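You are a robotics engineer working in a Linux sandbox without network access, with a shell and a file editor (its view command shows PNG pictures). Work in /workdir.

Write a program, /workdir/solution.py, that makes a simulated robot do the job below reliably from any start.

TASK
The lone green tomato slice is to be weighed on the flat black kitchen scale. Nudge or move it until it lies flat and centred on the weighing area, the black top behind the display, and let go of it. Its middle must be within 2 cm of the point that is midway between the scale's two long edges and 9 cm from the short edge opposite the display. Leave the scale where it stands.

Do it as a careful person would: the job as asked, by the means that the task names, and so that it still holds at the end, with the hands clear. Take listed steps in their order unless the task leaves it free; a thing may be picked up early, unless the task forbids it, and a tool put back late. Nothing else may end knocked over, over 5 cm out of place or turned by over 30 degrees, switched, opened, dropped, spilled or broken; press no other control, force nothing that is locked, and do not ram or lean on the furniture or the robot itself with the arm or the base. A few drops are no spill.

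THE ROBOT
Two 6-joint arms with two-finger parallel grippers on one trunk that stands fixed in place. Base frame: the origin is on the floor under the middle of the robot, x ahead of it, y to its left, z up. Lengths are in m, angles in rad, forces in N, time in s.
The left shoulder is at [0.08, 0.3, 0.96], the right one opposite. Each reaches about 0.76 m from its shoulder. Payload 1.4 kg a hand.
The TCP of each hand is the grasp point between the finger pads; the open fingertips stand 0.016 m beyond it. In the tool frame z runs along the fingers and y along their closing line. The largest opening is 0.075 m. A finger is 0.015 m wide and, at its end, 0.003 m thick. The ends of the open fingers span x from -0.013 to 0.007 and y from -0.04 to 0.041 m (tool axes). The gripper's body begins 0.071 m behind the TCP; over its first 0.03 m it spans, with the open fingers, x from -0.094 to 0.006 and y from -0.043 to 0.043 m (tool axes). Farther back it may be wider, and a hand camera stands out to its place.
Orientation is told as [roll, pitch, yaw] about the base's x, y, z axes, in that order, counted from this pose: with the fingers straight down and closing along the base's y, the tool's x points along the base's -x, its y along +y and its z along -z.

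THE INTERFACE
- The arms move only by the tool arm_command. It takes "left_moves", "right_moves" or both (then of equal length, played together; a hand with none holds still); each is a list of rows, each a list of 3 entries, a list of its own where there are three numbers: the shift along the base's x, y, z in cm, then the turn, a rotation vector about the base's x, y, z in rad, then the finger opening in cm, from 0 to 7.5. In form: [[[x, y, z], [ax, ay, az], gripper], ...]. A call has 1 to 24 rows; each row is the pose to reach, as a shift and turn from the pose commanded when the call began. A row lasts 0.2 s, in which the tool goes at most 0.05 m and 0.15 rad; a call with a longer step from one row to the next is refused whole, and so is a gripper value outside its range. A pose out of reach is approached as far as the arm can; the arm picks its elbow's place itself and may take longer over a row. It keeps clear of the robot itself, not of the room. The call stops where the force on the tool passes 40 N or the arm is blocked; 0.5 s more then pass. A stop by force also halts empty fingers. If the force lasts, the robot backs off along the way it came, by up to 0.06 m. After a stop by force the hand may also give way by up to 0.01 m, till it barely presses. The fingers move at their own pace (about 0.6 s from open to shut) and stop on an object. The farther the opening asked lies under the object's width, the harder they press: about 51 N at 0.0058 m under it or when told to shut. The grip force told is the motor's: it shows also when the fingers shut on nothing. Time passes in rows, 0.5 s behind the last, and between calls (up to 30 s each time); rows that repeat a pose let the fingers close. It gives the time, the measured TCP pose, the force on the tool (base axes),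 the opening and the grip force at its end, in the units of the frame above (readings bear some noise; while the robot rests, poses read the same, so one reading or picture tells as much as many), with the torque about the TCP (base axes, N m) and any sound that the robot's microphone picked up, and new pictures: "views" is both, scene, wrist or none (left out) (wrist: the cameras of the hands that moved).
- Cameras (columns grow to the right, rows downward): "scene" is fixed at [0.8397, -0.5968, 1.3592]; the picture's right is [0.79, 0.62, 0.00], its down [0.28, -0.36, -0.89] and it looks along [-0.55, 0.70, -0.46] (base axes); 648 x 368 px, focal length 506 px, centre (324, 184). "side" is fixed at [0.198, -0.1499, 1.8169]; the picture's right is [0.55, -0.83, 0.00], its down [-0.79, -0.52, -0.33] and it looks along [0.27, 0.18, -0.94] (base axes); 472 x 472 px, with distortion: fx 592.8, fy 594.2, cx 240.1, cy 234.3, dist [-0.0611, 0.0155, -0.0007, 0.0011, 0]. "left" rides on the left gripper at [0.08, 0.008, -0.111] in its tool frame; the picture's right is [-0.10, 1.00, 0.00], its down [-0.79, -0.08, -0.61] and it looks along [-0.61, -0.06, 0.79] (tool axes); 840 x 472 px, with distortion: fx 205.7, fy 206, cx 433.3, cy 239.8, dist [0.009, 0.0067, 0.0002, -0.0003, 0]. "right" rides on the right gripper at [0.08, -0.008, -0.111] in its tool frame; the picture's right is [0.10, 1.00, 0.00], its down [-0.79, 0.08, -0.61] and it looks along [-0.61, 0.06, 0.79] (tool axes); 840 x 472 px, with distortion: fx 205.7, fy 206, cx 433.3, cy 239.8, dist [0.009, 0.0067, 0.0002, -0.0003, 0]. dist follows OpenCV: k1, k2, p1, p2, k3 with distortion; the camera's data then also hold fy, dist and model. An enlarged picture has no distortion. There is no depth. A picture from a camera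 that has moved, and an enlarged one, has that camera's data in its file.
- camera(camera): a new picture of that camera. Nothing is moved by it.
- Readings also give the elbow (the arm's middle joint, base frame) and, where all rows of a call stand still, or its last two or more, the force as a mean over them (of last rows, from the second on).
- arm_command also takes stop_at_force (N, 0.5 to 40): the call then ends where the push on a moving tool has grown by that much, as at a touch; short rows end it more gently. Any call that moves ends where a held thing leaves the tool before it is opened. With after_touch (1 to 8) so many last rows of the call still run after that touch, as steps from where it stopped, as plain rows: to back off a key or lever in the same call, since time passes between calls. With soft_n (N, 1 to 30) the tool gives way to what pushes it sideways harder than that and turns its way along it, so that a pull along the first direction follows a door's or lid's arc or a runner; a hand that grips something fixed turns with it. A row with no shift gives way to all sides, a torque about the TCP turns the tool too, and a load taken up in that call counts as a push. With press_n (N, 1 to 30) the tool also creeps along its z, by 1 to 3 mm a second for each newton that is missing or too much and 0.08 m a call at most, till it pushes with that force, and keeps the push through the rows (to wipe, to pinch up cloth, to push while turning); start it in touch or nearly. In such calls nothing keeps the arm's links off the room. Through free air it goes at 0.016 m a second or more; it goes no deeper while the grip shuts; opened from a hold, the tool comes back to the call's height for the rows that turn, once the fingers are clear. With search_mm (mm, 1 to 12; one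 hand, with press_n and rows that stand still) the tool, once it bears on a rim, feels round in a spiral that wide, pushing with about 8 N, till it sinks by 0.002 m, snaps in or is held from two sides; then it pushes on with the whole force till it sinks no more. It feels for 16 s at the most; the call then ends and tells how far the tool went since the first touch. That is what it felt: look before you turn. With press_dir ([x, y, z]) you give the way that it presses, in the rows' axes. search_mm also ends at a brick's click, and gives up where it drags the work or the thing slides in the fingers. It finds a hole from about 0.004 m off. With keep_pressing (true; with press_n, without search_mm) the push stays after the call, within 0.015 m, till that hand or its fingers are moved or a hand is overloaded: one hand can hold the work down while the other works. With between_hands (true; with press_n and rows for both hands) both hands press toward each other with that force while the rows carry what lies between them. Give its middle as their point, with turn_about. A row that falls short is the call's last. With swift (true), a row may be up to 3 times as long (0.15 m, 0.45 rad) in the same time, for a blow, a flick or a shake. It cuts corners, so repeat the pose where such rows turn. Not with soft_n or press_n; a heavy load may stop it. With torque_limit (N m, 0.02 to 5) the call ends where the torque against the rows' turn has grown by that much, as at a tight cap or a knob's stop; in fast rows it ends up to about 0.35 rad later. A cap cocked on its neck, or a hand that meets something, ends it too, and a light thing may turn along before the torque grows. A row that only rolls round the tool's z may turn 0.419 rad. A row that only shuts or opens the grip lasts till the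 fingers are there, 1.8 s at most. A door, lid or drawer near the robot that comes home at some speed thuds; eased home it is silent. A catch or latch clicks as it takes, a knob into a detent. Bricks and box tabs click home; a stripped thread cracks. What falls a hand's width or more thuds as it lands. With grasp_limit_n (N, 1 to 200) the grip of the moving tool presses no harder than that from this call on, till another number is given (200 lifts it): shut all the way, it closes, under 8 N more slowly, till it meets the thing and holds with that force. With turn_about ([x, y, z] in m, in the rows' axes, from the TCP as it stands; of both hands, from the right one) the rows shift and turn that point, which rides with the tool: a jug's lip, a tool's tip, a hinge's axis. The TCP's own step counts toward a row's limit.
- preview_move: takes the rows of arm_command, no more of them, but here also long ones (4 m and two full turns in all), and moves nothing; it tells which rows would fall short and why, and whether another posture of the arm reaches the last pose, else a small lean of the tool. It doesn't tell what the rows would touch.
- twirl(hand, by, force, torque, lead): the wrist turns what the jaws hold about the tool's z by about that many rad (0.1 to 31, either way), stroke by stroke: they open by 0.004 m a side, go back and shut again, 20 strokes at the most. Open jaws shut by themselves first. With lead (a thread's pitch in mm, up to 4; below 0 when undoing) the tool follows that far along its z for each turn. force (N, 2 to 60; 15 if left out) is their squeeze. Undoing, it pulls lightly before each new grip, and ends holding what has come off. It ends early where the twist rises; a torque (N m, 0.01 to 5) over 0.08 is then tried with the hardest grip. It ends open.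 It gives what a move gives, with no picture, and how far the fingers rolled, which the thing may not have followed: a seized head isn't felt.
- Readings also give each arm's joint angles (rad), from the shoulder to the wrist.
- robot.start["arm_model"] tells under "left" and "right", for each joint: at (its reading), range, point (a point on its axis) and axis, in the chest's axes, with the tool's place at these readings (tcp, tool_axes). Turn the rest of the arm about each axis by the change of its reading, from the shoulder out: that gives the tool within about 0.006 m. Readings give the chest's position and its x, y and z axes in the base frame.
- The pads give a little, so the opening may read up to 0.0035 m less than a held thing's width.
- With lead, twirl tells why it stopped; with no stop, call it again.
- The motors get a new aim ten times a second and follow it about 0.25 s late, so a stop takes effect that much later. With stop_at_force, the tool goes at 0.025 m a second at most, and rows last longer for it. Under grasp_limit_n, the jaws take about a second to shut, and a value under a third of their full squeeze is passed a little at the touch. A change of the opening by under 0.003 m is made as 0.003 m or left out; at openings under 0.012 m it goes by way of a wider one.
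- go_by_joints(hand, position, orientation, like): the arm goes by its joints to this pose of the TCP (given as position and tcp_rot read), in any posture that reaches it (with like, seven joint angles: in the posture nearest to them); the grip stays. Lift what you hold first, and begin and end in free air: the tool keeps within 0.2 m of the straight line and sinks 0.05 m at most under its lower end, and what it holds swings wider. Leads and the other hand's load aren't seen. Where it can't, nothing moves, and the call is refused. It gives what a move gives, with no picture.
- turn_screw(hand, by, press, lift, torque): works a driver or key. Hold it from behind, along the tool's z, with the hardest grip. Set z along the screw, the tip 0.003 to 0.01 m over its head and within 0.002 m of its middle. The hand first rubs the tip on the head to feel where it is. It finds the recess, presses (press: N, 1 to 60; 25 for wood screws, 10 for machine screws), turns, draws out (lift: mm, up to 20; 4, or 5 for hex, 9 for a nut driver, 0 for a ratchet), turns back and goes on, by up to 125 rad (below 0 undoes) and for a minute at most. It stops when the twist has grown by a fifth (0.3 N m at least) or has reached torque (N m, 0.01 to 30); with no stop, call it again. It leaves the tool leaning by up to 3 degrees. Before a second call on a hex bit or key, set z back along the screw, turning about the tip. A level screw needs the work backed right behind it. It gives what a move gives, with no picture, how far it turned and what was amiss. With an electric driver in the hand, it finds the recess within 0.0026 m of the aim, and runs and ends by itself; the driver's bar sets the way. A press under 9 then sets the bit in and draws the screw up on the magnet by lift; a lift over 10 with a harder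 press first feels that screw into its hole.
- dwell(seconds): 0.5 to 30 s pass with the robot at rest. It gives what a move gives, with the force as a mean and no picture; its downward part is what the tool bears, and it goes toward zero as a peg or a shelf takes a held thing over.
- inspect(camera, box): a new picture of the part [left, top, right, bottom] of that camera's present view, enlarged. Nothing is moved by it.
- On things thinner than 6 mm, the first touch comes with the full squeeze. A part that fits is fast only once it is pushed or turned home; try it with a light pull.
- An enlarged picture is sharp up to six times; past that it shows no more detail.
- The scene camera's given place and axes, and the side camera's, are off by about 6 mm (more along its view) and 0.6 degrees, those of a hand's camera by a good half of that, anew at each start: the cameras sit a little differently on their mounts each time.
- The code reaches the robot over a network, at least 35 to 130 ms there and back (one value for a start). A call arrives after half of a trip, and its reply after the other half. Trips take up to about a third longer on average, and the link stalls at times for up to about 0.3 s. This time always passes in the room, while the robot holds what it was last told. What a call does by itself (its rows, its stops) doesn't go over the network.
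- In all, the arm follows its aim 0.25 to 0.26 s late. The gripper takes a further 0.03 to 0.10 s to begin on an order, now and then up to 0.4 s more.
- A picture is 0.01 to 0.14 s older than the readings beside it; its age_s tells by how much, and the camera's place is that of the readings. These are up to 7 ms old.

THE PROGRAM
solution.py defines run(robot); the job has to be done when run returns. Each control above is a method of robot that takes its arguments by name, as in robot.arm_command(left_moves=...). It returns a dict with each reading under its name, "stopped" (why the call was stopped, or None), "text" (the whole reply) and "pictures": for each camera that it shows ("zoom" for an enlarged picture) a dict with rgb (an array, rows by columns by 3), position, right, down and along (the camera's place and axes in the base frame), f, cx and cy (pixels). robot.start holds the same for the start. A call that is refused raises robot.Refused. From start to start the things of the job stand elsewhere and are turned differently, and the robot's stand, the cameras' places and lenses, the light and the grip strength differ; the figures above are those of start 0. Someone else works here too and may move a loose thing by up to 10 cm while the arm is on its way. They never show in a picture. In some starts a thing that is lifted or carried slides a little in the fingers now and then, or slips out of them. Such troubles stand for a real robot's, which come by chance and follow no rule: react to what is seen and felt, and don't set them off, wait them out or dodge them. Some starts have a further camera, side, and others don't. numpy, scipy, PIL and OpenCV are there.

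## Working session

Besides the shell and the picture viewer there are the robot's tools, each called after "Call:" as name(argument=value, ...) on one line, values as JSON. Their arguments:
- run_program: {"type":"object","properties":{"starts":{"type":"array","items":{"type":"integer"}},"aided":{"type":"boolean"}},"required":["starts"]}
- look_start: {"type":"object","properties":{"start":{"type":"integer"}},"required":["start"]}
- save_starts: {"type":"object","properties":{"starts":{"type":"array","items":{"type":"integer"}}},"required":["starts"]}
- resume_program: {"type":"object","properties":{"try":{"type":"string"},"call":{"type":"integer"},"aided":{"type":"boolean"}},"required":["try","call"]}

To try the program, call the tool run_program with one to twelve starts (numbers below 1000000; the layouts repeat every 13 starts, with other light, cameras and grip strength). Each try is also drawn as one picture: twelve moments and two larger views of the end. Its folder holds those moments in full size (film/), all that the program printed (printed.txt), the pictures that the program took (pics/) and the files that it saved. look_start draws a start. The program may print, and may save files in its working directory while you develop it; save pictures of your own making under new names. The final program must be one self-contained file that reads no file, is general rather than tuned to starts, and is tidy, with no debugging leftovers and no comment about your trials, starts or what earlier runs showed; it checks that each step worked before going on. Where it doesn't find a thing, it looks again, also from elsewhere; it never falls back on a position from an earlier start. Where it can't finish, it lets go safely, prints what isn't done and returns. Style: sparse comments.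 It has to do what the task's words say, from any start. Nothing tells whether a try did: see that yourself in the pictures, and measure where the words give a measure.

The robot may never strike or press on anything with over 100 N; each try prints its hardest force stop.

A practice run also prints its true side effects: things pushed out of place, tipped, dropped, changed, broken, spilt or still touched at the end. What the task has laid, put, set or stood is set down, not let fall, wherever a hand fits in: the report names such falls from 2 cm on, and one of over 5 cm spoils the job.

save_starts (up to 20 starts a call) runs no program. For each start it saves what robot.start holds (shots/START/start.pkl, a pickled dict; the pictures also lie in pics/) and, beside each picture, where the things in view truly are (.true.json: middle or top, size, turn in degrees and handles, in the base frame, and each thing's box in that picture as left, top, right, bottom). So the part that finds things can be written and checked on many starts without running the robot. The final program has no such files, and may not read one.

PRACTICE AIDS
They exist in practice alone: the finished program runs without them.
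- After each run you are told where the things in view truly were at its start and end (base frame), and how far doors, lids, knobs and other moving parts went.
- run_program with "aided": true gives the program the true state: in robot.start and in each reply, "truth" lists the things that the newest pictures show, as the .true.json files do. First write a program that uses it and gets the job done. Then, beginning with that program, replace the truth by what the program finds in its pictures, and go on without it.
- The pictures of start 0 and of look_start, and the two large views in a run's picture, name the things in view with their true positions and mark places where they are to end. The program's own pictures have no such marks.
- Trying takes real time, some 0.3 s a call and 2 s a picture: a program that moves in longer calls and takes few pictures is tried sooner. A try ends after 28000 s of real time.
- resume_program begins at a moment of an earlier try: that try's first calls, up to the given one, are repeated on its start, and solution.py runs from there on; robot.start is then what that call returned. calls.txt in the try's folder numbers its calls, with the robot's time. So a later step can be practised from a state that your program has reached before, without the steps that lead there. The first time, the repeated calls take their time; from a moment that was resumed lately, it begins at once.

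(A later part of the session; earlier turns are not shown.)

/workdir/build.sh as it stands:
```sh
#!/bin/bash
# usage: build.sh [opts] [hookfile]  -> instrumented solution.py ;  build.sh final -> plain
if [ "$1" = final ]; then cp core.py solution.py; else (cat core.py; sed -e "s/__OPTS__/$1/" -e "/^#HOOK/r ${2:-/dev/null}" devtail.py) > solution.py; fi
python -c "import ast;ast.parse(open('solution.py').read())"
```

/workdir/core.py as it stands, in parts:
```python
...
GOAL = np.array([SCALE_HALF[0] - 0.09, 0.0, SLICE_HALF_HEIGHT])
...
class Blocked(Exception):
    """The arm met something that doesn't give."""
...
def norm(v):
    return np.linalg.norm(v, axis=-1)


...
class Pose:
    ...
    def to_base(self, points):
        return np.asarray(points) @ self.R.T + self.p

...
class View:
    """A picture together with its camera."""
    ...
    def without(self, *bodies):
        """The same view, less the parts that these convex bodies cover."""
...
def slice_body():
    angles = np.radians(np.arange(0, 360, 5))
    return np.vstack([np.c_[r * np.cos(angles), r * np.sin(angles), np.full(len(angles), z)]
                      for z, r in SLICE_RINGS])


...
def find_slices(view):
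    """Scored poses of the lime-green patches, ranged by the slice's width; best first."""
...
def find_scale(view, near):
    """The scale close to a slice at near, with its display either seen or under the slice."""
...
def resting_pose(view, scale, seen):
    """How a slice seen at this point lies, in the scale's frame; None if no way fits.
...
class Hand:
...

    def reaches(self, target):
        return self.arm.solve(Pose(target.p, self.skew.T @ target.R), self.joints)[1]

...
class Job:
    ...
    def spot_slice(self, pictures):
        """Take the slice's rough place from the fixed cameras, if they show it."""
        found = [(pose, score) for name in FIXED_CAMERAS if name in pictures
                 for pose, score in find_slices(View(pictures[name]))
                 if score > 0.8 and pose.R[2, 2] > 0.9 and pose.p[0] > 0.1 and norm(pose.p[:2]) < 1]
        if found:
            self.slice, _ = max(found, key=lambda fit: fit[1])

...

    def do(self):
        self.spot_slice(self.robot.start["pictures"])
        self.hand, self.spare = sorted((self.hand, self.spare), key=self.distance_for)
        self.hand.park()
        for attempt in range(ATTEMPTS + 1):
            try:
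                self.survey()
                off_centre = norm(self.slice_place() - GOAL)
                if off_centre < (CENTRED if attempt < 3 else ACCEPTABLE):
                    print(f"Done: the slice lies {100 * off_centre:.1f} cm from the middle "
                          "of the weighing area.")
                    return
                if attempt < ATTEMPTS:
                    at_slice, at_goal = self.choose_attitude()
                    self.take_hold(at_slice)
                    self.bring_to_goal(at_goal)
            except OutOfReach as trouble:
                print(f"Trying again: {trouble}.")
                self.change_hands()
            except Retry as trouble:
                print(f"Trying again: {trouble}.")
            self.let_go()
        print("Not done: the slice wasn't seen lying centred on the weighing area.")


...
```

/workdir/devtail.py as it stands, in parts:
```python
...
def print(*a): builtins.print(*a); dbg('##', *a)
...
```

View /workdir/runs/027_start730511/film.png

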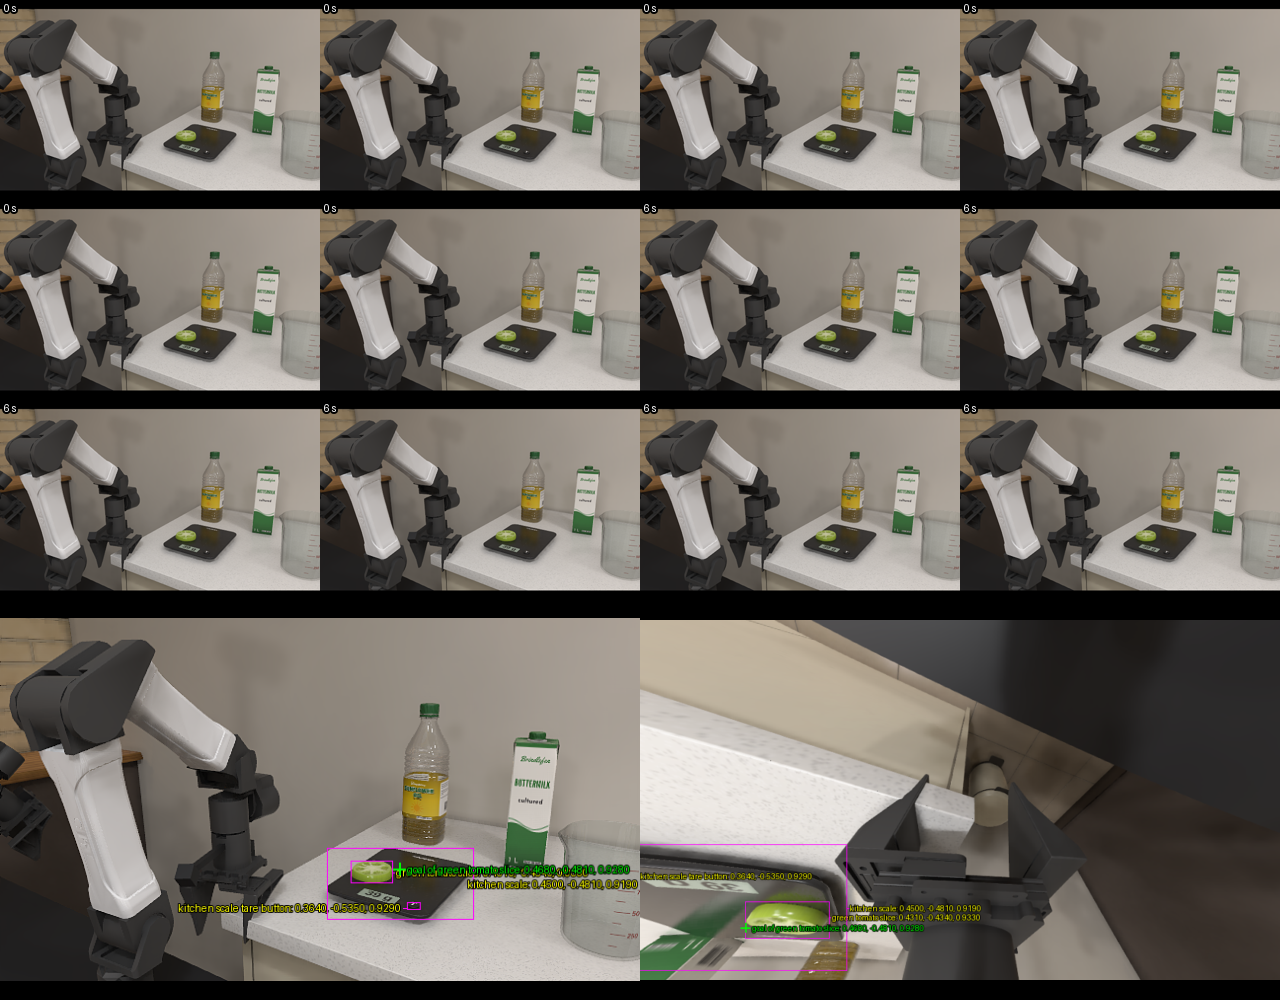

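```bash
cd /workdir && python - <<'E'
import cv2,numpy as np
d='runs/027_start730504/pics/'
ims=[]
for n in ('013','016','020','023','025','033'):
    im=cv2.imread(d+n+'_zoom.png');im=(255*(im/255.)**0.7).astype(np.uint8);im=cv2.resize(im,(560,317));cv2.putText(im,n,(5,25),0,.8,(0,255,255),2);ims.append(im)
cv2.imwrite('tmp/m730504.png',np.vstack([np.hstack(ims[i:i+2]) for i in (0,2,4)]))
E
cat > solution.py <<'E'
import numpy as np
def run(robot):
    def show(r):
        print({k: r.get(k) for k in ("t", "right_wrist_force", "right_moment", "stopped")})
    show(robot.start)
    for i in range(6):
        r = robot.camera(camera="right")
        if i == 0:
            print(list(r), r["text"][:300])
        show(r)
E
```

```text
(no output)
```

Call:
run_program(starts=[93,54,0], aided=true)

```text
start 93: the program ran to its end; ended at 10 s after 6 calls; force stops 0; side effects: sink is still touched; picture: runs/028_start93/film.png
truly, at the start (base frame, m): green tomato slice middle [0.431, -0.434, 0.933], turned 38.0 degrees; kitchen scale pan top [0.468, -0.481, 0.928], turned -90.0 degrees; kitchen scale tare button middle [0.364, -0.535, 0.929], slid to -0.0 (shut 0.0, open 0.002); kitchen scale middle [0.45, -0.481, 0.919], turned -90.0 degrees
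truly, at the end (base frame, m): green tomato slice middle [0.431, -0.434, 0.933], turned 38.0 degrees; kitchen scale pan top [0.468, -0.481, 0.928], turned -90.0 degrees; kitchen scale tare button middle [0.364, -0.535, 0.929], slid to -0.0 (shut 0.0, open 0.002); kitchen scale middle [0.45, -0.481, 0.919], turned -90.0 degrees
truly, parts that move: kitchen scale tare button slides from 0 (shut) to 2 (open) mm: -0 at the start, -0 to -0 on the way, -0 at the end
{'t': 0.0, 'right_wrist_force': [7.7, 1.9, 0.0], 'right_moment': [-0.07, 0.08, -0.11], 'stopped': None}
['stopped', 'text', 'taken', 'truth', 'pictures'] taken
{'t': None, 'right_wrist_force': None, 'right_moment': None, 'stopped': None}
{'t': None, 'right_wrist_force': None, 'right_moment': None, 'stopped': None}
{'t': None, 'right_wrist_force': None, 'right_moment': None, 'stopped': None}
{'t': None, 'right_wrist_force': None, 'right_moment': None, 'stopped': None}
{'t': None, 'right_wrist_force': None, 'right_moment': None, 'stopped': None}
{'t': None, 'right_wrist_force': None, 'right_moment': None, 'stopped': None}

start 54: the program ran to its end; ended at 15 s after 6 calls; force stops 0; side effects: sink is still touched; picture: runs/028_start54/film.png
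truly, at the start (base frame, m): green tomato slice middle [0.431, -0.434, 0.933], turned 38.0 degrees; kitchen scale pan top [0.468, -0.481, 0.928], turned -90.0 degrees; kitchen scale tare button middle [0.364, -0.535, 0.929], slid to -0.0 (shut 0.0, open 0.002); kitchen scale middle [0.45, -0.481, 0.919], turned -90.0 degrees
truly, at the end (base frame, m): green tomato slice middle [0.431, -0.434, 0.933], turned 38.0 degrees; kitchen scale pan top [0.468, -0.481, 0.928], turned -90.0 degrees; kitchen scale tare button middle [0.364, -0.535, 0.929], slid to -0.0 (shut 0.0, open 0.002); kitchen scale middle [0.45, -0.481, 0.919], turned -90.0 degrees
truly, parts that move: kitchen scale tare button slides from 0 (shut) to 2 (open) mm: -0 at the start, -0 to -0 on the way, -0 at the end
{'t': 0.0, 'right_wrist_force': [5.1, 1.8, -2.6], 'right_moment': [-0.01, 0.24, -0.07], 'stopped': None}
['stopped', 'text', 'taken', 'truth', 'pictures'] taken
{'t': None, 'right_wrist_force': None, 'right_moment': None, 'stopped': None}
{'t': None, 'right_wrist_force': None, 'right_moment': None, 'stopped': None}
{'t': None, 'right_wrist_force': None, 'right_moment': None, 'stopped': None}
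{'t': None, 'right_wrist_force': None, 'right_moment': None, 'stopped': None}
{'t': None, 'right_wrist_force': None, 'right_moment': None, 'stopped': None}
{'t': None, 'right_wrist_force': None, 'right_moment': None, 'stopped': None}

start 0: the program ran to its end; ended at 1 s after 6 calls; force stops 0; side effects: none; picture: runs/028_start0/film.png
truly, at the start (base frame, m): green tomato slice middle [0.566, -0.001, 0.933], turned 173.0 degrees; kitchen scale pan top [0.579, -0.03, 0.928], turned -45.0 degrees; kitchen scale tare button middle [0.544, -0.143, 0.929], slid to -0.0 (shut 0.0, open 0.002); sunflower oil bottle middle [0.636, 0.255, 1.046], turned -45.0 degrees; kitchen scale middle [0.566, -0.043, 0.919], turned -45.0 degrees; lid middle [0.636, 0.255, 1.177], turned -45.0 degrees; measuring jug middle [0.779, -0.256, 0.982], turned -15.0 degrees; cupboard door middle [0.489, -0.165, 0.515], turned to 0.0 degrees (shut 0.0, open 94.0); buttermilk carton middle [0.771, 0.106, 1.026], turned -35.0 degrees
truly, at the end (base frame, m): green tomato slice middle [0.566, -0.001, 0.933], turned 173.0 degrees; kitchen scale pan top [0.579, -0.03, 0.928], turned -45.0 degrees; kitchen scale tare button middle [0.544, -0.143, 0.929], slid to -0.0 (shut 0.0, open 0.002); sunflower oil bottle middle [0.636, 0.255, 1.046], turned -45.0 degrees; kitchen scale middle [0.566, -0.043, 0.919], turned -45.0 degrees; lid middle [0.636, 0.255, 1.177], turned -45.0 degrees; measuring jug middle [0.779, -0.256, 0.982], turned -15.0 degrees; cupboard door middle [0.489, -0.165, 0.515], turned to 0.0 degrees (shut 0.0, open 94.0); buttermilk carton middle [0.771, 0.106, 1.026], turned -35.0 degrees
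truly, parts that move: kitchen scale tare button slides from 0 (shut) to 2 (open) mm: -0 at the start, -0 to -0 on the way, -0 at the end; cupboard door turns from 0 (shut) to 94 (open) degrees: 0 at the start, 0 to 0 on the way, 0 at the end
{'t': 0.0, 'right_wrist_force': [0.3, 0.7, -0.8], 'right_moment': [0.01, -0.01, 0.0], 'stopped': None}
['stopped', 'text', 'taken', 'truth', 'pictures'] taken
{'t': None, 'right_wrist_force': None, 'right_moment': None, 'stopped': None}
{'t': None, 'right_wrist_force': None, 'right_moment': None, 'stopped': None}
{'t': None, 'right_wrist_force': None, 'right_moment': None, 'stopped': None}
{'t': None, 'right_wrist_force': None, 'right_moment': None, 'stopped': None}
{'t': None, 'right_wrist_force': None, 'right_moment': None, 'stopped': None}
{'t': None, 'right_wrist_force': None, 'right_moment': None, 'stopped': None}
```

```bash
cd /workdir && ./build.sh final && cmp core.py solution.py && echo restored
```

```text
restored
```

View /workdir/tmp/m730504.png

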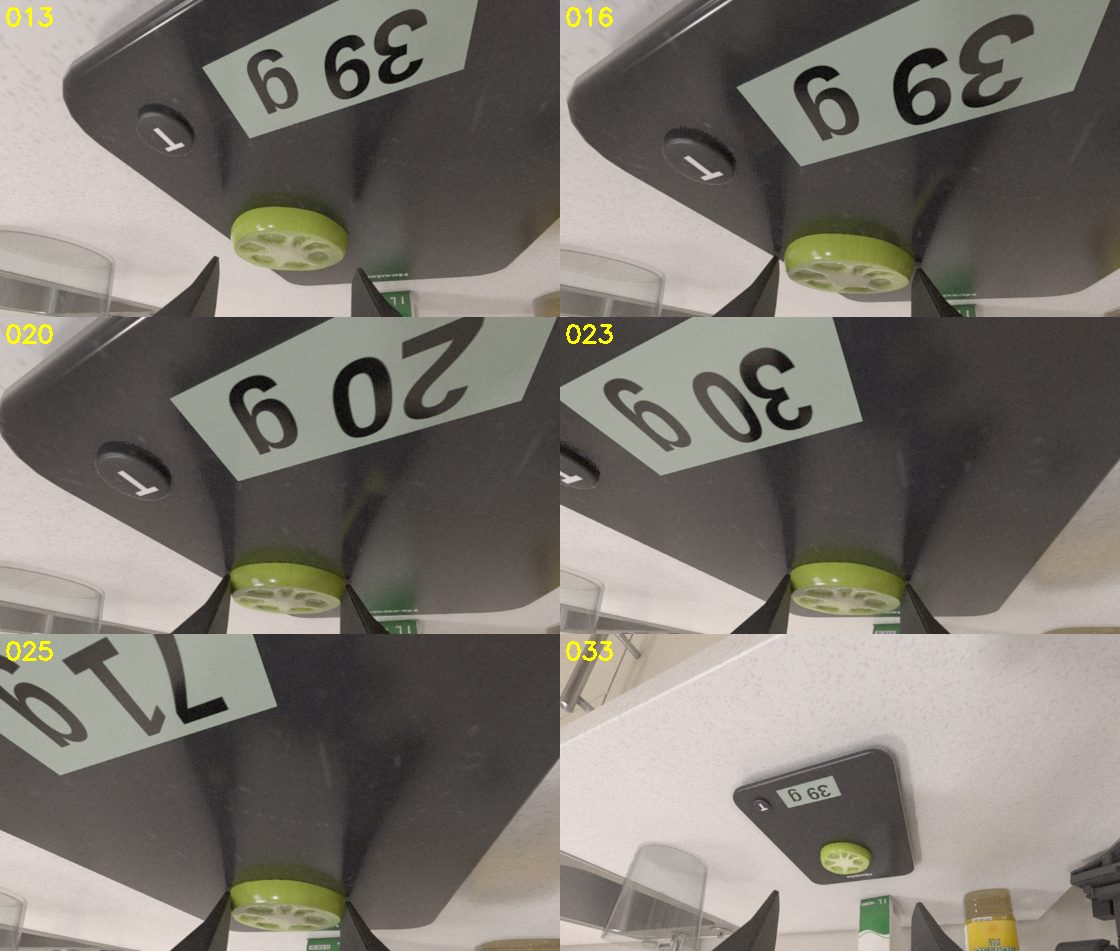

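```bash
cd /workdir && python - <<'E'
import json,glob,numpy as np,cv2
from core import *
for s in (93,54,0):
    P=[]
    for f in sorted(glob.glob(f'runs/028_start{s}/pics/*right.json')):
        j=json.load(open(f));P.append(j['position']+j['along'])
    P=np.array(P);print(s,len(P),'mm',np.round(1000*norm(np.diff(P[:,:3],axis=0)),2),'mrad',np.round(1000*norm(np.diff(P[:,3:],axis=0)),1))
def pic(stem):
    j=json.load(open(stem+'.json'));j['rgb']=cv2.imread(stem+'.png')[...,::-1];return j
for n in ('033','060'):
    v=View(pic(f'runs/027_start730504/pics/{n}_zoom'))
    seen,score=find_slices(v)[0]
    sc=find_scale(v.without(seen.to_base(1.1*slice_body())),seen.p)
    print(n,np.round(1000*(resting_pose(v,sc,seen.p).p-GOAL),1))
E
grep -n "def \|^class" devtail.py; ls runs/027_start730504/film
```

```text
93 7 mm [1.61 0.3  0.2  0.1  0.3  0.45] mrad [6.  0.8 0.6 0.3 0.7 1. ]
54 7 mm [1.53 0.33 0.42 0.22 0.1  0.44] mrad [6.  1.5 1.3 0.7 0.2 0.9]
0 7 mm [0.2 0.  0.  0.  0.  0. ] mrad [0.5 0.2 0.  0.  0.  0. ]
033 [14.  -3.7  0. ]
060 [ 3.7 -3.7 -0. ]
9:def dbg(*a): DBG.append(' '.join(str(x) for x in a))
10:def print(*a): builtins.print(*a); dbg('##', *a)
13:class Spy:
14:    def __init__(s, r):
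17:    def __getattr__(s, n):
18:        def f(**k):
26:def fit_slice(*a):
28:def fit_scale(*a, **k):
30:def move(s, target, step=0.005):
35:def pic(s, box=None):
42:def report(s, tag, sk):
56:def look(s):
60:def rec(s, box):
62:def grip(s, o):
66:def init(s, r): _init(s, r); JOB.append(s)
69:def run(robot):
00_0s.png
01_8s.png
02_14s.png
03_21s.png
04_29s.png
05_35s.png
06_47s.png
07_54s.png
08_60s.png
09_66s.png
10_72s.png
11_72s.png
```

```bash
cd /workdir && cp core.py core_v4.py && python - <<'E'
s=open('core.py').read()
old='''    def reaches(self, target):
'''
new='''    def starts_wedged(self):
        """Whether the hand bears a load before any move, and can't come to rest under it."""
        force, moment = (self.robot.start[f"{self.side}_{k}"] for k in ("wrist_force", "moment"))
        if norm(force) < 4 and norm(moment) < 0.2:
            return False
        places = [self.robot.camera(camera=self.side)["pictures"][self.side]["position"]
                  for _ in range(6)]
        return norm(np.diff(places[1:], axis=0)).sum() > 0.0004

    def reaches(self, target):
'''
assert s.count(old)==1
s=s.replace(old,new)
old='''    def do(self):
        self.spot_slice('''
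new='''    def do(self):
        if self.hand.starts_wedged() or self.spare.starts_wedged():
            raise Blocked("a hand is wedged against something, and moving it would take force")
        self.spot_slice('''
assert s.count(old)==1
s=s.replace(old,new)
open('core.py','w').write(s)
E
./build.sh final && awk 'length>100' solution.py | wc -l && cmp core.py solution.py
```

```text
0
```

Call:
run_program(starts=[264100,264101,264102,264103,264104,264105,264106,264107,264108,264109,264110,264111])

```text
start 264100: the program ran to its end; ended at 41 s after 29 calls; force stops 0; side effects: none; picture: runs/029_start264100/film.png
truly, at the start (base frame, m): green tomato slice middle [0.58, 0.021, 0.933], turned 1.0 degrees; kitchen scale pan top [0.535, 0.014, 0.928], turned -45.0 degrees; kitchen scale tare button middle [0.5, -0.098, 0.929], slid to -0.0 (shut 0.0, open 0.002); kitchen scale middle [0.522, 0.001, 0.919], turned -45.0 degrees; measuring jug middle [0.735, -0.211, 0.982], turned -15.0 degrees; sunflower oil bottle middle [0.707, 0.184, 1.046], turned -45.0 degrees; cupboard door middle [0.559, -0.236, 0.515], turned to 0.0 degrees (shut 0.0, open 94.0); lid middle [0.707, 0.184, 1.177], turned -45.0 degrees
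truly, at the end (base frame, m): green tomato slice middle [0.539, 0.017, 0.933], turned -1.0 degrees; kitchen scale pan top [0.535, 0.014, 0.928], turned -45.0 degrees; kitchen scale tare button middle [0.5, -0.098, 0.929], slid to -0.0 (shut 0.0, open 0.002); kitchen scale middle [0.522, 0.001, 0.919], turned -45.0 degrees; sunflower oil bottle middle [0.707, 0.184, 1.046], turned -45.0 degrees; measuring jug middle [0.735, -0.211, 0.982], turned -15.0 degrees; lid middle [0.707, 0.184, 1.177], turned -45.0 degrees; cupboard door middle [0.559, -0.236, 0.515], turned to 0.0 degrees (shut 0.0, open 94.0)
truly, parts that move: kitchen scale tare button slides from 0 (shut) to 2 (open) mm: -0 at the start, -0 to -0 on the way, -0 at the end; cupboard door turns from 0 (shut) to 94 (open) degrees: 0 at the start, 0 to 0 on the way, 0 at the end
Done: the slice lies 0.4 cm from the middle of the weighing area.

start 264101: the program ran to its end; ended at 39 s after 23 calls; force stops 0; side effects: none; picture: runs/029_start264101/film.png
truly, at the start (base frame, m): green tomato slice middle [0.5, 0.035, 0.933], turned 169.0 degrees; kitchen scale pan top [0.51, -0.028, 0.928], turned -45.0 degrees; kitchen scale tare button middle [0.475, -0.14, 0.929], slid to -0.0 (shut 0.0, open 0.002); kitchen scale middle [0.497, -0.04, 0.919], turned -45.0 degrees; measuring jug middle [0.709, -0.252, 0.982], turned -15.0 degrees; sunflower oil bottle middle [0.707, 0.255, 1.046], turned -45.0 degrees; cupboard door middle [0.559, -0.165, 0.515], turned to 0.0 degrees (shut 0.0, open 94.0); lid middle [0.707, 0.255, 1.177], turned -45.0 degrees
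truly, at the end (base frame, m): green tomato slice middle [0.512, -0.025, 0.933], turned 165.0 degrees; kitchen scale pan top [0.51, -0.028, 0.928], turned -45.0 degrees; kitchen scale tare button middle [0.475, -0.14, 0.929], slid to -0.0 (shut 0.0, open 0.002); kitchen scale middle [0.497, -0.04, 0.919], turned -45.0 degrees; measuring jug middle [0.709, -0.252, 0.982], turned -15.0 degrees; sunflower oil bottle middle [0.707, 0.255, 1.046], turned -45.0 degrees; lid middle [0.707, 0.255, 1.177], turned -45.0 degrees; cupboard door middle [0.559, -0.165, 0.515], turned to 0.0 degrees (shut 0.0, open 94.0)
truly, parts that move: kitchen scale tare button slides from 0 (shut) to 2 (open) mm: -0 at the start, -0 to -0 on the way, -0 at the end; cupboard door turns from 0 (shut) to 94 (open) degrees: 0 at the start, 0 to 0 on the way, 0 at the end
Done: the slice lies 0.3 cm from the middle of the weighing area.

start 264102: the program ran to its end; ended at 39 s after 25 calls; force stops 0; side effects: none; picture: runs/029_start264102/film.png
truly, at the start (base frame, m): green tomato slice middle [0.609, -0.073, 0.933], turned -65.0 degrees; kitchen scale pan top [0.643, -0.095, 0.928], turned -45.0 degrees; kitchen scale tare button middle [0.609, -0.207, 0.929], slid to -0.0 (shut 0.0, open 0.002); sunflower oil bottle middle [0.636, 0.255, 1.046], turned -45.0 degrees; kitchen scale middle [0.631, -0.107, 0.919], turned -45.0 degrees; lid middle [0.636, 0.255, 1.177], turned -45.0 degrees; cupboard door middle [0.489, -0.165, 0.515], turned to 0.0 degrees (shut 0.0, open 94.0); buttermilk carton middle [0.771, 0.106, 1.026], turned -35.0 degrees
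truly, at the end (base frame, m): green tomato slice middle [0.644, -0.094, 0.933], turned -67.0 degrees; kitchen scale pan top [0.643, -0.095, 0.928], turned -45.0 degrees; kitchen scale tare button middle [0.609, -0.207, 0.929], slid to -0.0 (shut 0.0, open 0.002); kitchen scale middle [0.631, -0.107, 0.919], turned -45.0 degrees; sunflower oil bottle middle [0.636, 0.255, 1.046], turned -45.0 degrees; lid middle [0.636, 0.255, 1.177], turned -45.0 degrees; lid middle [0.771, 0.106, 1.141], turned -35.0 degrees; buttermilk carton middle [0.771, 0.106, 1.026], turned -35.0 degrees; measuring jug middle [0.843, -0.319, 0.982], turned -15.0 degrees
truly, parts that move: kitchen scale tare button slides from 0 (shut) to 2 (open) mm: -0 at the start, -0 to -0 on the way, -0 at the end; cupboard door turns from 0 (shut) to 94 (open) degrees: 0 at the start, 0 to 0 on the way, 0 at the end
Done: the slice lies 0.1 cm from the middle of the weighing area.

start 264103: the program ran to its end; ended at 40 s after 27 calls; force stops 0; side effects: none; picture: runs/029_start264103/film.png
truly, at the start (base frame, m): green tomato slice middle [0.626, -0.104, 0.933], turned 133.0 degrees; kitchen scale pan top [0.607, -0.058, 0.928], turned -45.0 degrees; kitchen scale tare button middle [0.572, -0.17, 0.929], slid to -0.0 (shut 0.0, open 0.002); sunflower oil bottle middle [0.636, 0.255, 1.046], turned -45.0 degrees; kitchen scale middle [0.594, -0.071, 0.919], turned -45.0 degrees; lid middle [0.636, 0.255, 1.177], turned -45.0 degrees; cupboard door middle [0.489, -0.165, 0.515], turned to 0.0 degrees (shut 0.0, open 94.0); measuring jug middle [0.806, -0.282, 0.982], turned -15.0 degrees; buttermilk carton middle [0.771, 0.106, 1.026], turned -35.0 degrees
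truly, at the end (base frame, m): green tomato slice middle [0.607, -0.06, 0.933], turned 136.0 degrees; kitchen scale pan top [0.607, -0.058, 0.928], turned -45.0 degrees; kitchen scale tare button middle [0.572, -0.17, 0.929], slid to -0.0 (shut 0.0, open 0.002); kitchen scale middle [0.594, -0.071, 0.919], turned -45.0 degrees; sunflower oil bottle middle [0.636, 0.255, 1.046], turned -45.0 degrees; lid middle [0.636, 0.255, 1.177], turned -45.0 degrees; measuring jug middle [0.806, -0.282, 0.982], turned -15.0 degrees; lid middle [0.771, 0.106, 1.141], turned -35.0 degrees; buttermilk carton middle [0.771, 0.106, 1.026], turned -35.0 degrees
truly, parts that move: kitchen scale tare button slides from 0 (shut) to 2 (open) mm: -0 at the start, -0 to -0 on the way, -0 at the end; cupboard door turns from 0 (shut) to 94 (open) degrees: 0 at the start, 0 to 0 on the way, 0 at the end
Done: the slice lies 0.3 cm from the middle of the weighing area.

start 264104: the program ran to its end; ended at 35 s after 23 calls; force stops 0; side effects: none; picture: runs/029_start264104/film.png
truly, at the start (base frame, m): green tomato slice middle [0.646, -0.061, 0.933], turned -159.0 degrees; kitchen scale pan top [0.623, -0.074, 0.928], turned -45.0 degrees; kitchen scale tare button middle [0.588, -0.187, 0.929], slid to -0.0 (shut 0.0, open 0.002); sunflower oil bottle middle [0.636, 0.255, 1.046], turned -45.0 degrees; kitchen scale middle [0.61, -0.087, 0.919], turned -45.0 degrees; lid middle [0.636, 0.255, 1.177], turned -45.0 degrees; cupboard door middle [0.489, -0.165, 0.515], turned to 0.0 degrees (shut 0.0, open 94.0); measuring jug middle [0.822, -0.299, 0.982], turned -15.0 degrees; buttermilk carton middle [0.771, 0.106, 1.026], turned -35.0 degrees
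truly, at the end (base frame, m): green tomato slice middle [0.627, -0.07, 0.933], turned -158.0 degrees; kitchen scale pan top [0.623, -0.074, 0.928], turned -45.0 degrees; kitchen scale tare button middle [0.588, -0.187, 0.929], slid to -0.0 (shut 0.0, open 0.002); kitchen scale middle [0.61, -0.087, 0.919], turned -45.0 degrees; sunflower oil bottle middle [0.636, 0.255, 1.046], turned -45.0 degrees; lid middle [0.636, 0.255, 1.177], turned -45.0 degrees; lid middle [0.771, 0.106, 1.141], turned -35.0 degrees; measuring jug middle [0.822, -0.299, 0.982], turned -15.0 degrees; buttermilk carton middle [0.771, 0.106, 1.026], turned -35.0 degrees
truly, parts that move: kitchen scale tare button slides from 0 (shut) to 2 (open) mm: -0 at the start, -0 to -0 on the way, -0 at the end; cupboard door turns from 0 (shut) to 94 (open) degrees: 0 at the start, 0 to 0 on the way, 0 at the end
Done: the slice lies 0.5 cm from the middle of the weighing area.

start 264105: the program ran to its end; ended at 36 s after 23 calls; force stops 0; side effects: none; picture: runs/029_start264105/film.png
truly, at the start (base frame, m): green tomato slice middle [0.531, 0.069, 0.933], turned -146.0 degrees; kitchen scale pan top [0.52, 0.029, 0.928], turned -45.0 degrees; kitchen scale tare button middle [0.485, -0.083, 0.929], slid to -0.0 (shut 0.0, open 0.002); kitchen scale middle [0.507, 0.016, 0.919], turned -45.0 degrees; sunflower oil bottle middle [0.672, 0.219, 1.046], turned -45.0 degrees; measuring jug middle [0.719, -0.195, 0.982], turned -15.0 degrees; cupboard door middle [0.524, -0.2, 0.515], turned to 0.0 degrees (shut 0.0, open 94.0); lid middle [0.672, 0.219, 1.177], turned -45.0 degrees
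truly, at the end (base frame, m): green tomato slice middle [0.523, 0.032, 0.933], turned -149.0 degrees; kitchen scale pan top [0.52, 0.029, 0.928], turned -45.0 degrees; kitchen scale tare button middle [0.485, -0.083, 0.929], slid to -0.0 (shut 0.0, open 0.002); kitchen scale middle [0.507, 0.016, 0.919], turned -45.0 degrees; sunflower oil bottle middle [0.672, 0.219, 1.046], turned -45.0 degrees; lid middle [0.672, 0.219, 1.177], turned -45.0 degrees; measuring jug middle [0.719, -0.195, 0.982], turned -15.0 degrees; cupboard door middle [0.524, -0.2, 0.515], turned to 0.0 degrees (shut 0.0, open 94.0)
truly, parts that move: kitchen scale tare button slides from 0 (shut) to 2 (open) mm: -0 at the start, -0 to -0 on the way, -0 at the end; cupboard door turns from 0 (shut) to 94 (open) degrees: 0 at the start, 0 to 0 on the way, 0 at the end
Done: the slice lies 0.3 cm from the middle of the weighing area.

start 264106: the program ran to its end; ended at 39 s after 25 calls; force stops 0; side effects: none; picture: runs/029_start264106/film.png
truly, at the start (base frame, m): green tomato slice middle [0.472, -0.129, 0.933], turned -97.0 degrees; kitchen scale pan top [0.511, -0.097, 0.928], turned -45.0 degrees; kitchen scale tare button middle [0.477, -0.209, 0.929], slid to -0.0 (shut 0.0, open 0.002); kitchen scale middle [0.499, -0.11, 0.919], turned -45.0 degrees; measuring jug middle [0.71, -0.322, 0.982], turned -15.0 degrees; sunflower oil bottle middle [0.707, 0.184, 1.046], turned -45.0 degrees; cupboard door middle [0.559, -0.236, 0.515], turned to 0.0 degrees (shut 0.0, open 94.0); lid middle [0.707, 0.184, 1.177], turned -45.0 degrees
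truly, at the end (base frame, m): green tomato slice middle [0.513, -0.099, 0.933], turned -95.0 degrees; kitchen scale pan top [0.511, -0.097, 0.928], turned -45.0 degrees; kitchen scale tare button middle [0.477, -0.209, 0.929], slid to -0.0 (shut 0.0, open 0.002); kitchen scale middle [0.499, -0.11, 0.919], turned -45.0 degrees; sunflower oil bottle middle [0.707, 0.184, 1.046], turned -45.0 degrees; measuring jug middle [0.71, -0.322, 0.982], turned -15.0 degrees; lid middle [0.707, 0.184, 1.177], turned -45.0 degrees
truly, parts that move: kitchen scale tare button slides from 0 (shut) to 2 (open) mm: -0 at the start, -0 to -0 on the way, -0 at the end; cupboard door turns from 0 (shut) to 94 (open) degrees: 0 at the start, 0 to 0 on the way, 0 at the end
Done: the slice lies 0.4 cm from the middle of the weighing area.

start 264107: the program ran to its end; ended at 39 s after 23 calls; force stops 0; side effects: none; picture: runs/029_start264107/film.png
truly, at the start (base frame, m): green tomato slice middle [0.492, 0.005, 0.933], turned 156.0 degrees; kitchen scale pan top [0.554, -0.005, 0.928], turned -45.0 degrees; kitchen scale tare button middle [0.519, -0.117, 0.929], slid to -0.0 (shut 0.0, open 0.002); sunflower oil bottle middle [0.636, 0.255, 1.046], turned -45.0 degrees; kitchen scale middle [0.541, -0.018, 0.919], turned -45.0 degrees; measuring jug middle [0.753, -0.229, 0.982], turned -15.0 degrees; lid middle [0.636, 0.255, 1.177], turned -45.0 degrees; cupboard door middle [0.489, -0.165, 0.515], turned to 0.0 degrees (shut 0.0, open 94.0); buttermilk carton middle [0.771, 0.106, 1.026], turned -35.0 degrees
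truly, at the end (base frame, m): green tomato slice middle [0.553, -0.004, 0.933], turned 152.0 degrees; kitchen scale pan top [0.554, -0.005, 0.928], turned -45.0 degrees; kitchen scale tare button middle [0.519, -0.117, 0.929], slid to -0.0 (shut 0.0, open 0.002); kitchen scale middle [0.541, -0.018, 0.919], turned -45.0 degrees; sunflower oil bottle middle [0.636, 0.255, 1.046], turned -45.0 degrees; lid middle [0.636, 0.255, 1.177], turned -45.0 degrees; measuring jug middle [0.753, -0.229, 0.982], turned -15.0 degrees; lid middle [0.771, 0.106, 1.141], turned -35.0 degrees; buttermilk carton middle [0.771, 0.106, 1.026], turned -35.0 degrees
truly, parts that move: kitchen scale tare button slides from 0 (shut) to 2 (open) mm: -0 at the start, -0 to -0 on the way, -0 at the end; cupboard door turns from 0 (shut) to 94 (open) degrees: 0 at the start, 0 to 0 on the way, 0 at the end
Done: the slice lies 0.1 cm from the middle of the weighing area.

start 264108: the program ran to its end; ended at 37 s after 25 calls; force stops 0; side effects: none; picture: runs/029_start264108/film.png
truly, at the start (base frame, m): green tomato slice middle [0.566, -0.001, 0.933], turned 173.0 degrees; kitchen scale pan top [0.579, -0.03, 0.928], turned -45.0 degrees; kitchen scale tare button middle [0.544, -0.143, 0.929], slid to -0.0 (shut 0.0, open 0.002); sunflower oil bottle middle [0.636, 0.255, 1.046], turned -45.0 degrees; kitchen scale middle [0.566, -0.043, 0.919], turned -45.0 degrees; lid middle [0.636, 0.255, 1.177], turned -45.0 degrees; measuring jug middle [0.779, -0.256, 0.982], turned -15.0 degrees; cupboard door middle [0.489, -0.165, 0.515], turned to 0.0 degrees (shut 0.0, open 94.0); buttermilk carton middle [0.771, 0.106, 1.026], turned -35.0 degrees
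truly, at the end (base frame, m): green tomato slice middle [0.58, -0.029, 0.933], turned 170.0 degrees; kitchen scale pan top [0.579, -0.03, 0.928], turned -45.0 degrees; kitchen scale tare button middle [0.544, -0.143, 0.929], slid to -0.0 (shut 0.0, open 0.002); kitchen scale middle [0.566, -0.043, 0.919], turned -45.0 degrees; sunflower oil bottle middle [0.636, 0.255, 1.046], turned -45.0 degrees; lid middle [0.636, 0.255, 1.177], turned -45.0 degrees; measuring jug middle [0.779, -0.256, 0.982], turned -15.0 degrees; lid middle [0.771, 0.106, 1.141], turned -35.0 degrees; buttermilk carton middle [0.771, 0.106, 1.026], turned -35.0 degrees
truly, parts that move: kitchen scale tare button slides from 0 (shut) to 2 (open) mm: -0 at the start, -0 to -0 on the way, -0 at the end; cupboard door turns from 0 (shut) to 94 (open) degrees: 0 at the start, 0 to 0 on the way, 0 at the end
Done: the slice lies 0.2 cm from the middle of the weighing area.

start 264109: the program ran to its end; ended at 42 s after 26 calls; force stops 0; side effects: none; picture: runs/029_start264109/film.png
truly, at the start (base frame, m): green tomato slice middle [0.552, -0.119, 0.935], turned 2.0 degrees; kitchen scale pan top [0.573, -0.035, 0.928], turned -45.0 degrees; kitchen scale tare button middle [0.538, -0.148, 0.929], slid to -0.0 (shut 0.0, open 0.002); sunflower oil bottle middle [0.672, 0.148, 1.046], turned -45.0 degrees; kitchen scale middle [0.56, -0.048, 0.919], turned -45.0 degrees; cupboard door middle [0.524, -0.271, 0.515], turned to 0.0 degrees (shut 0.0, open 94.0); lid middle [0.672, 0.148, 1.177], turned -45.0 degrees
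truly, at the end (base frame, m): green tomato slice middle [0.572, -0.035, 0.933], turned 8.0 degrees; kitchen scale pan top [0.573, -0.035, 0.928], turned -45.0 degrees; kitchen scale tare button middle [0.538, -0.148, 0.929], slid to -0.0 (shut 0.0, open 0.002); kitchen scale middle [0.56, -0.048, 0.919], turned -45.0 degrees; sunflower oil bottle middle [0.672, 0.148, 1.046], turned -45.0 degrees; lid middle [0.672, 0.148, 1.177], turned -45.0 degrees; measuring jug middle [0.771, -0.26, 0.982], turned -15.0 degrees; lid middle [0.806, 0.0, 1.141], turned -35.0 degrees; buttermilk carton middle [0.806, 0.0, 1.026], turned -35.0 degrees
truly, parts that move: kitchen scale tare button slides from 0 (shut) to 2 (open) mm: -0 at the start, -0 to -0 on the way, -0 at the end; cupboard door turns from 0 (shut) to 94 (open) degrees: 0 at the start, 0 to 0 on the way, 0 at the end
Done: the slice lies 0.2 cm from the middle of the weighing area.

start 264110: the program ran to its end; ended at 11 s after 6 calls; force stops 0; side effects: sink is still touched; picture: runs/029_start264110/film.png
truly, at the start (base frame, m): green tomato slice middle [0.431, -0.434, 0.933], turned 38.0 degrees; kitchen scale pan top [0.468, -0.481, 0.928], turned -90.0 degrees; kitchen scale tare button middle [0.364, -0.535, 0.929], slid to -0.0 (shut 0.0, open 0.002); kitchen scale middle [0.45, -0.481, 0.919], turned -90.0 degrees
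truly, at the end (base frame, m): green tomato slice middle [0.431, -0.434, 0.933], turned 38.0 degrees; kitchen scale pan top [0.468, -0.481, 0.928], turned -90.0 degrees; kitchen scale tare button middle [0.364, -0.535, 0.929], slid to -0.0 (shut 0.0, open 0.002); kitchen scale middle [0.45, -0.481, 0.919], turned -90.0 degrees
truly, parts that move: kitchen scale tare button slides from 0 (shut) to 2 (open) mm: -0 at the start, -0 to -0 on the way, -0 at the end
Not done: the slice isn't centred on the scale (a hand is wedged against something, and moving it would take force).

start 264111: the program ran to its end; ended at 38 s after 23 calls; force stops 0; side effects: none; picture: runs/029_start264111/film.png
truly, at the start (base frame, m): green tomato slice middle [0.565, -0.105, 0.933], turned 87.0 degrees; kitchen scale pan top [0.545, -0.067, 0.928], turned -45.0 degrees; kitchen scale tare button middle [0.511, -0.18, 0.929], slid to -0.0 (shut 0.0, open 0.002); kitchen scale middle [0.532, -0.08, 0.919], turned -45.0 degrees; sunflower oil bottle middle [0.707, 0.113, 1.046], turned -45.0 degrees; measuring jug middle [0.745, -0.292, 0.982], turned -15.0 degrees; cupboard door middle [0.559, -0.306, 0.515], turned to 0.0 degrees (shut 0.0, open 94.0)
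truly, at the end (base frame, m): green tomato slice middle [0.548, -0.065, 0.933], turned 91.0 degrees; kitchen scale pan top [0.545, -0.067, 0.928], turned -45.0 degrees; kitchen scale tare button middle [0.511, -0.18, 0.929], slid to -0.0 (shut 0.0, open 0.002); kitchen scale middle [0.532, -0.08, 0.919], turned -45.0 degrees; sunflower oil bottle middle [0.707, 0.113, 1.046], turned -45.0 degrees; measuring jug middle [0.745, -0.292, 0.982], turned -15.0 degrees; lid middle [0.707, 0.113, 1.177], turned -45.0 degrees
truly, parts that move: kitchen scale tare button slides from 0 (shut) to 2 (open) mm: -0 at the start, -0 to -0 on the way, -0 at the end; cupboard door turns from 0 (shut) to 94 (open) degrees: 0 at the start, 0 to 0 on the way, 0 at the end
Done: the slice lies 0.3 cm from the middle of the weighing area.
```

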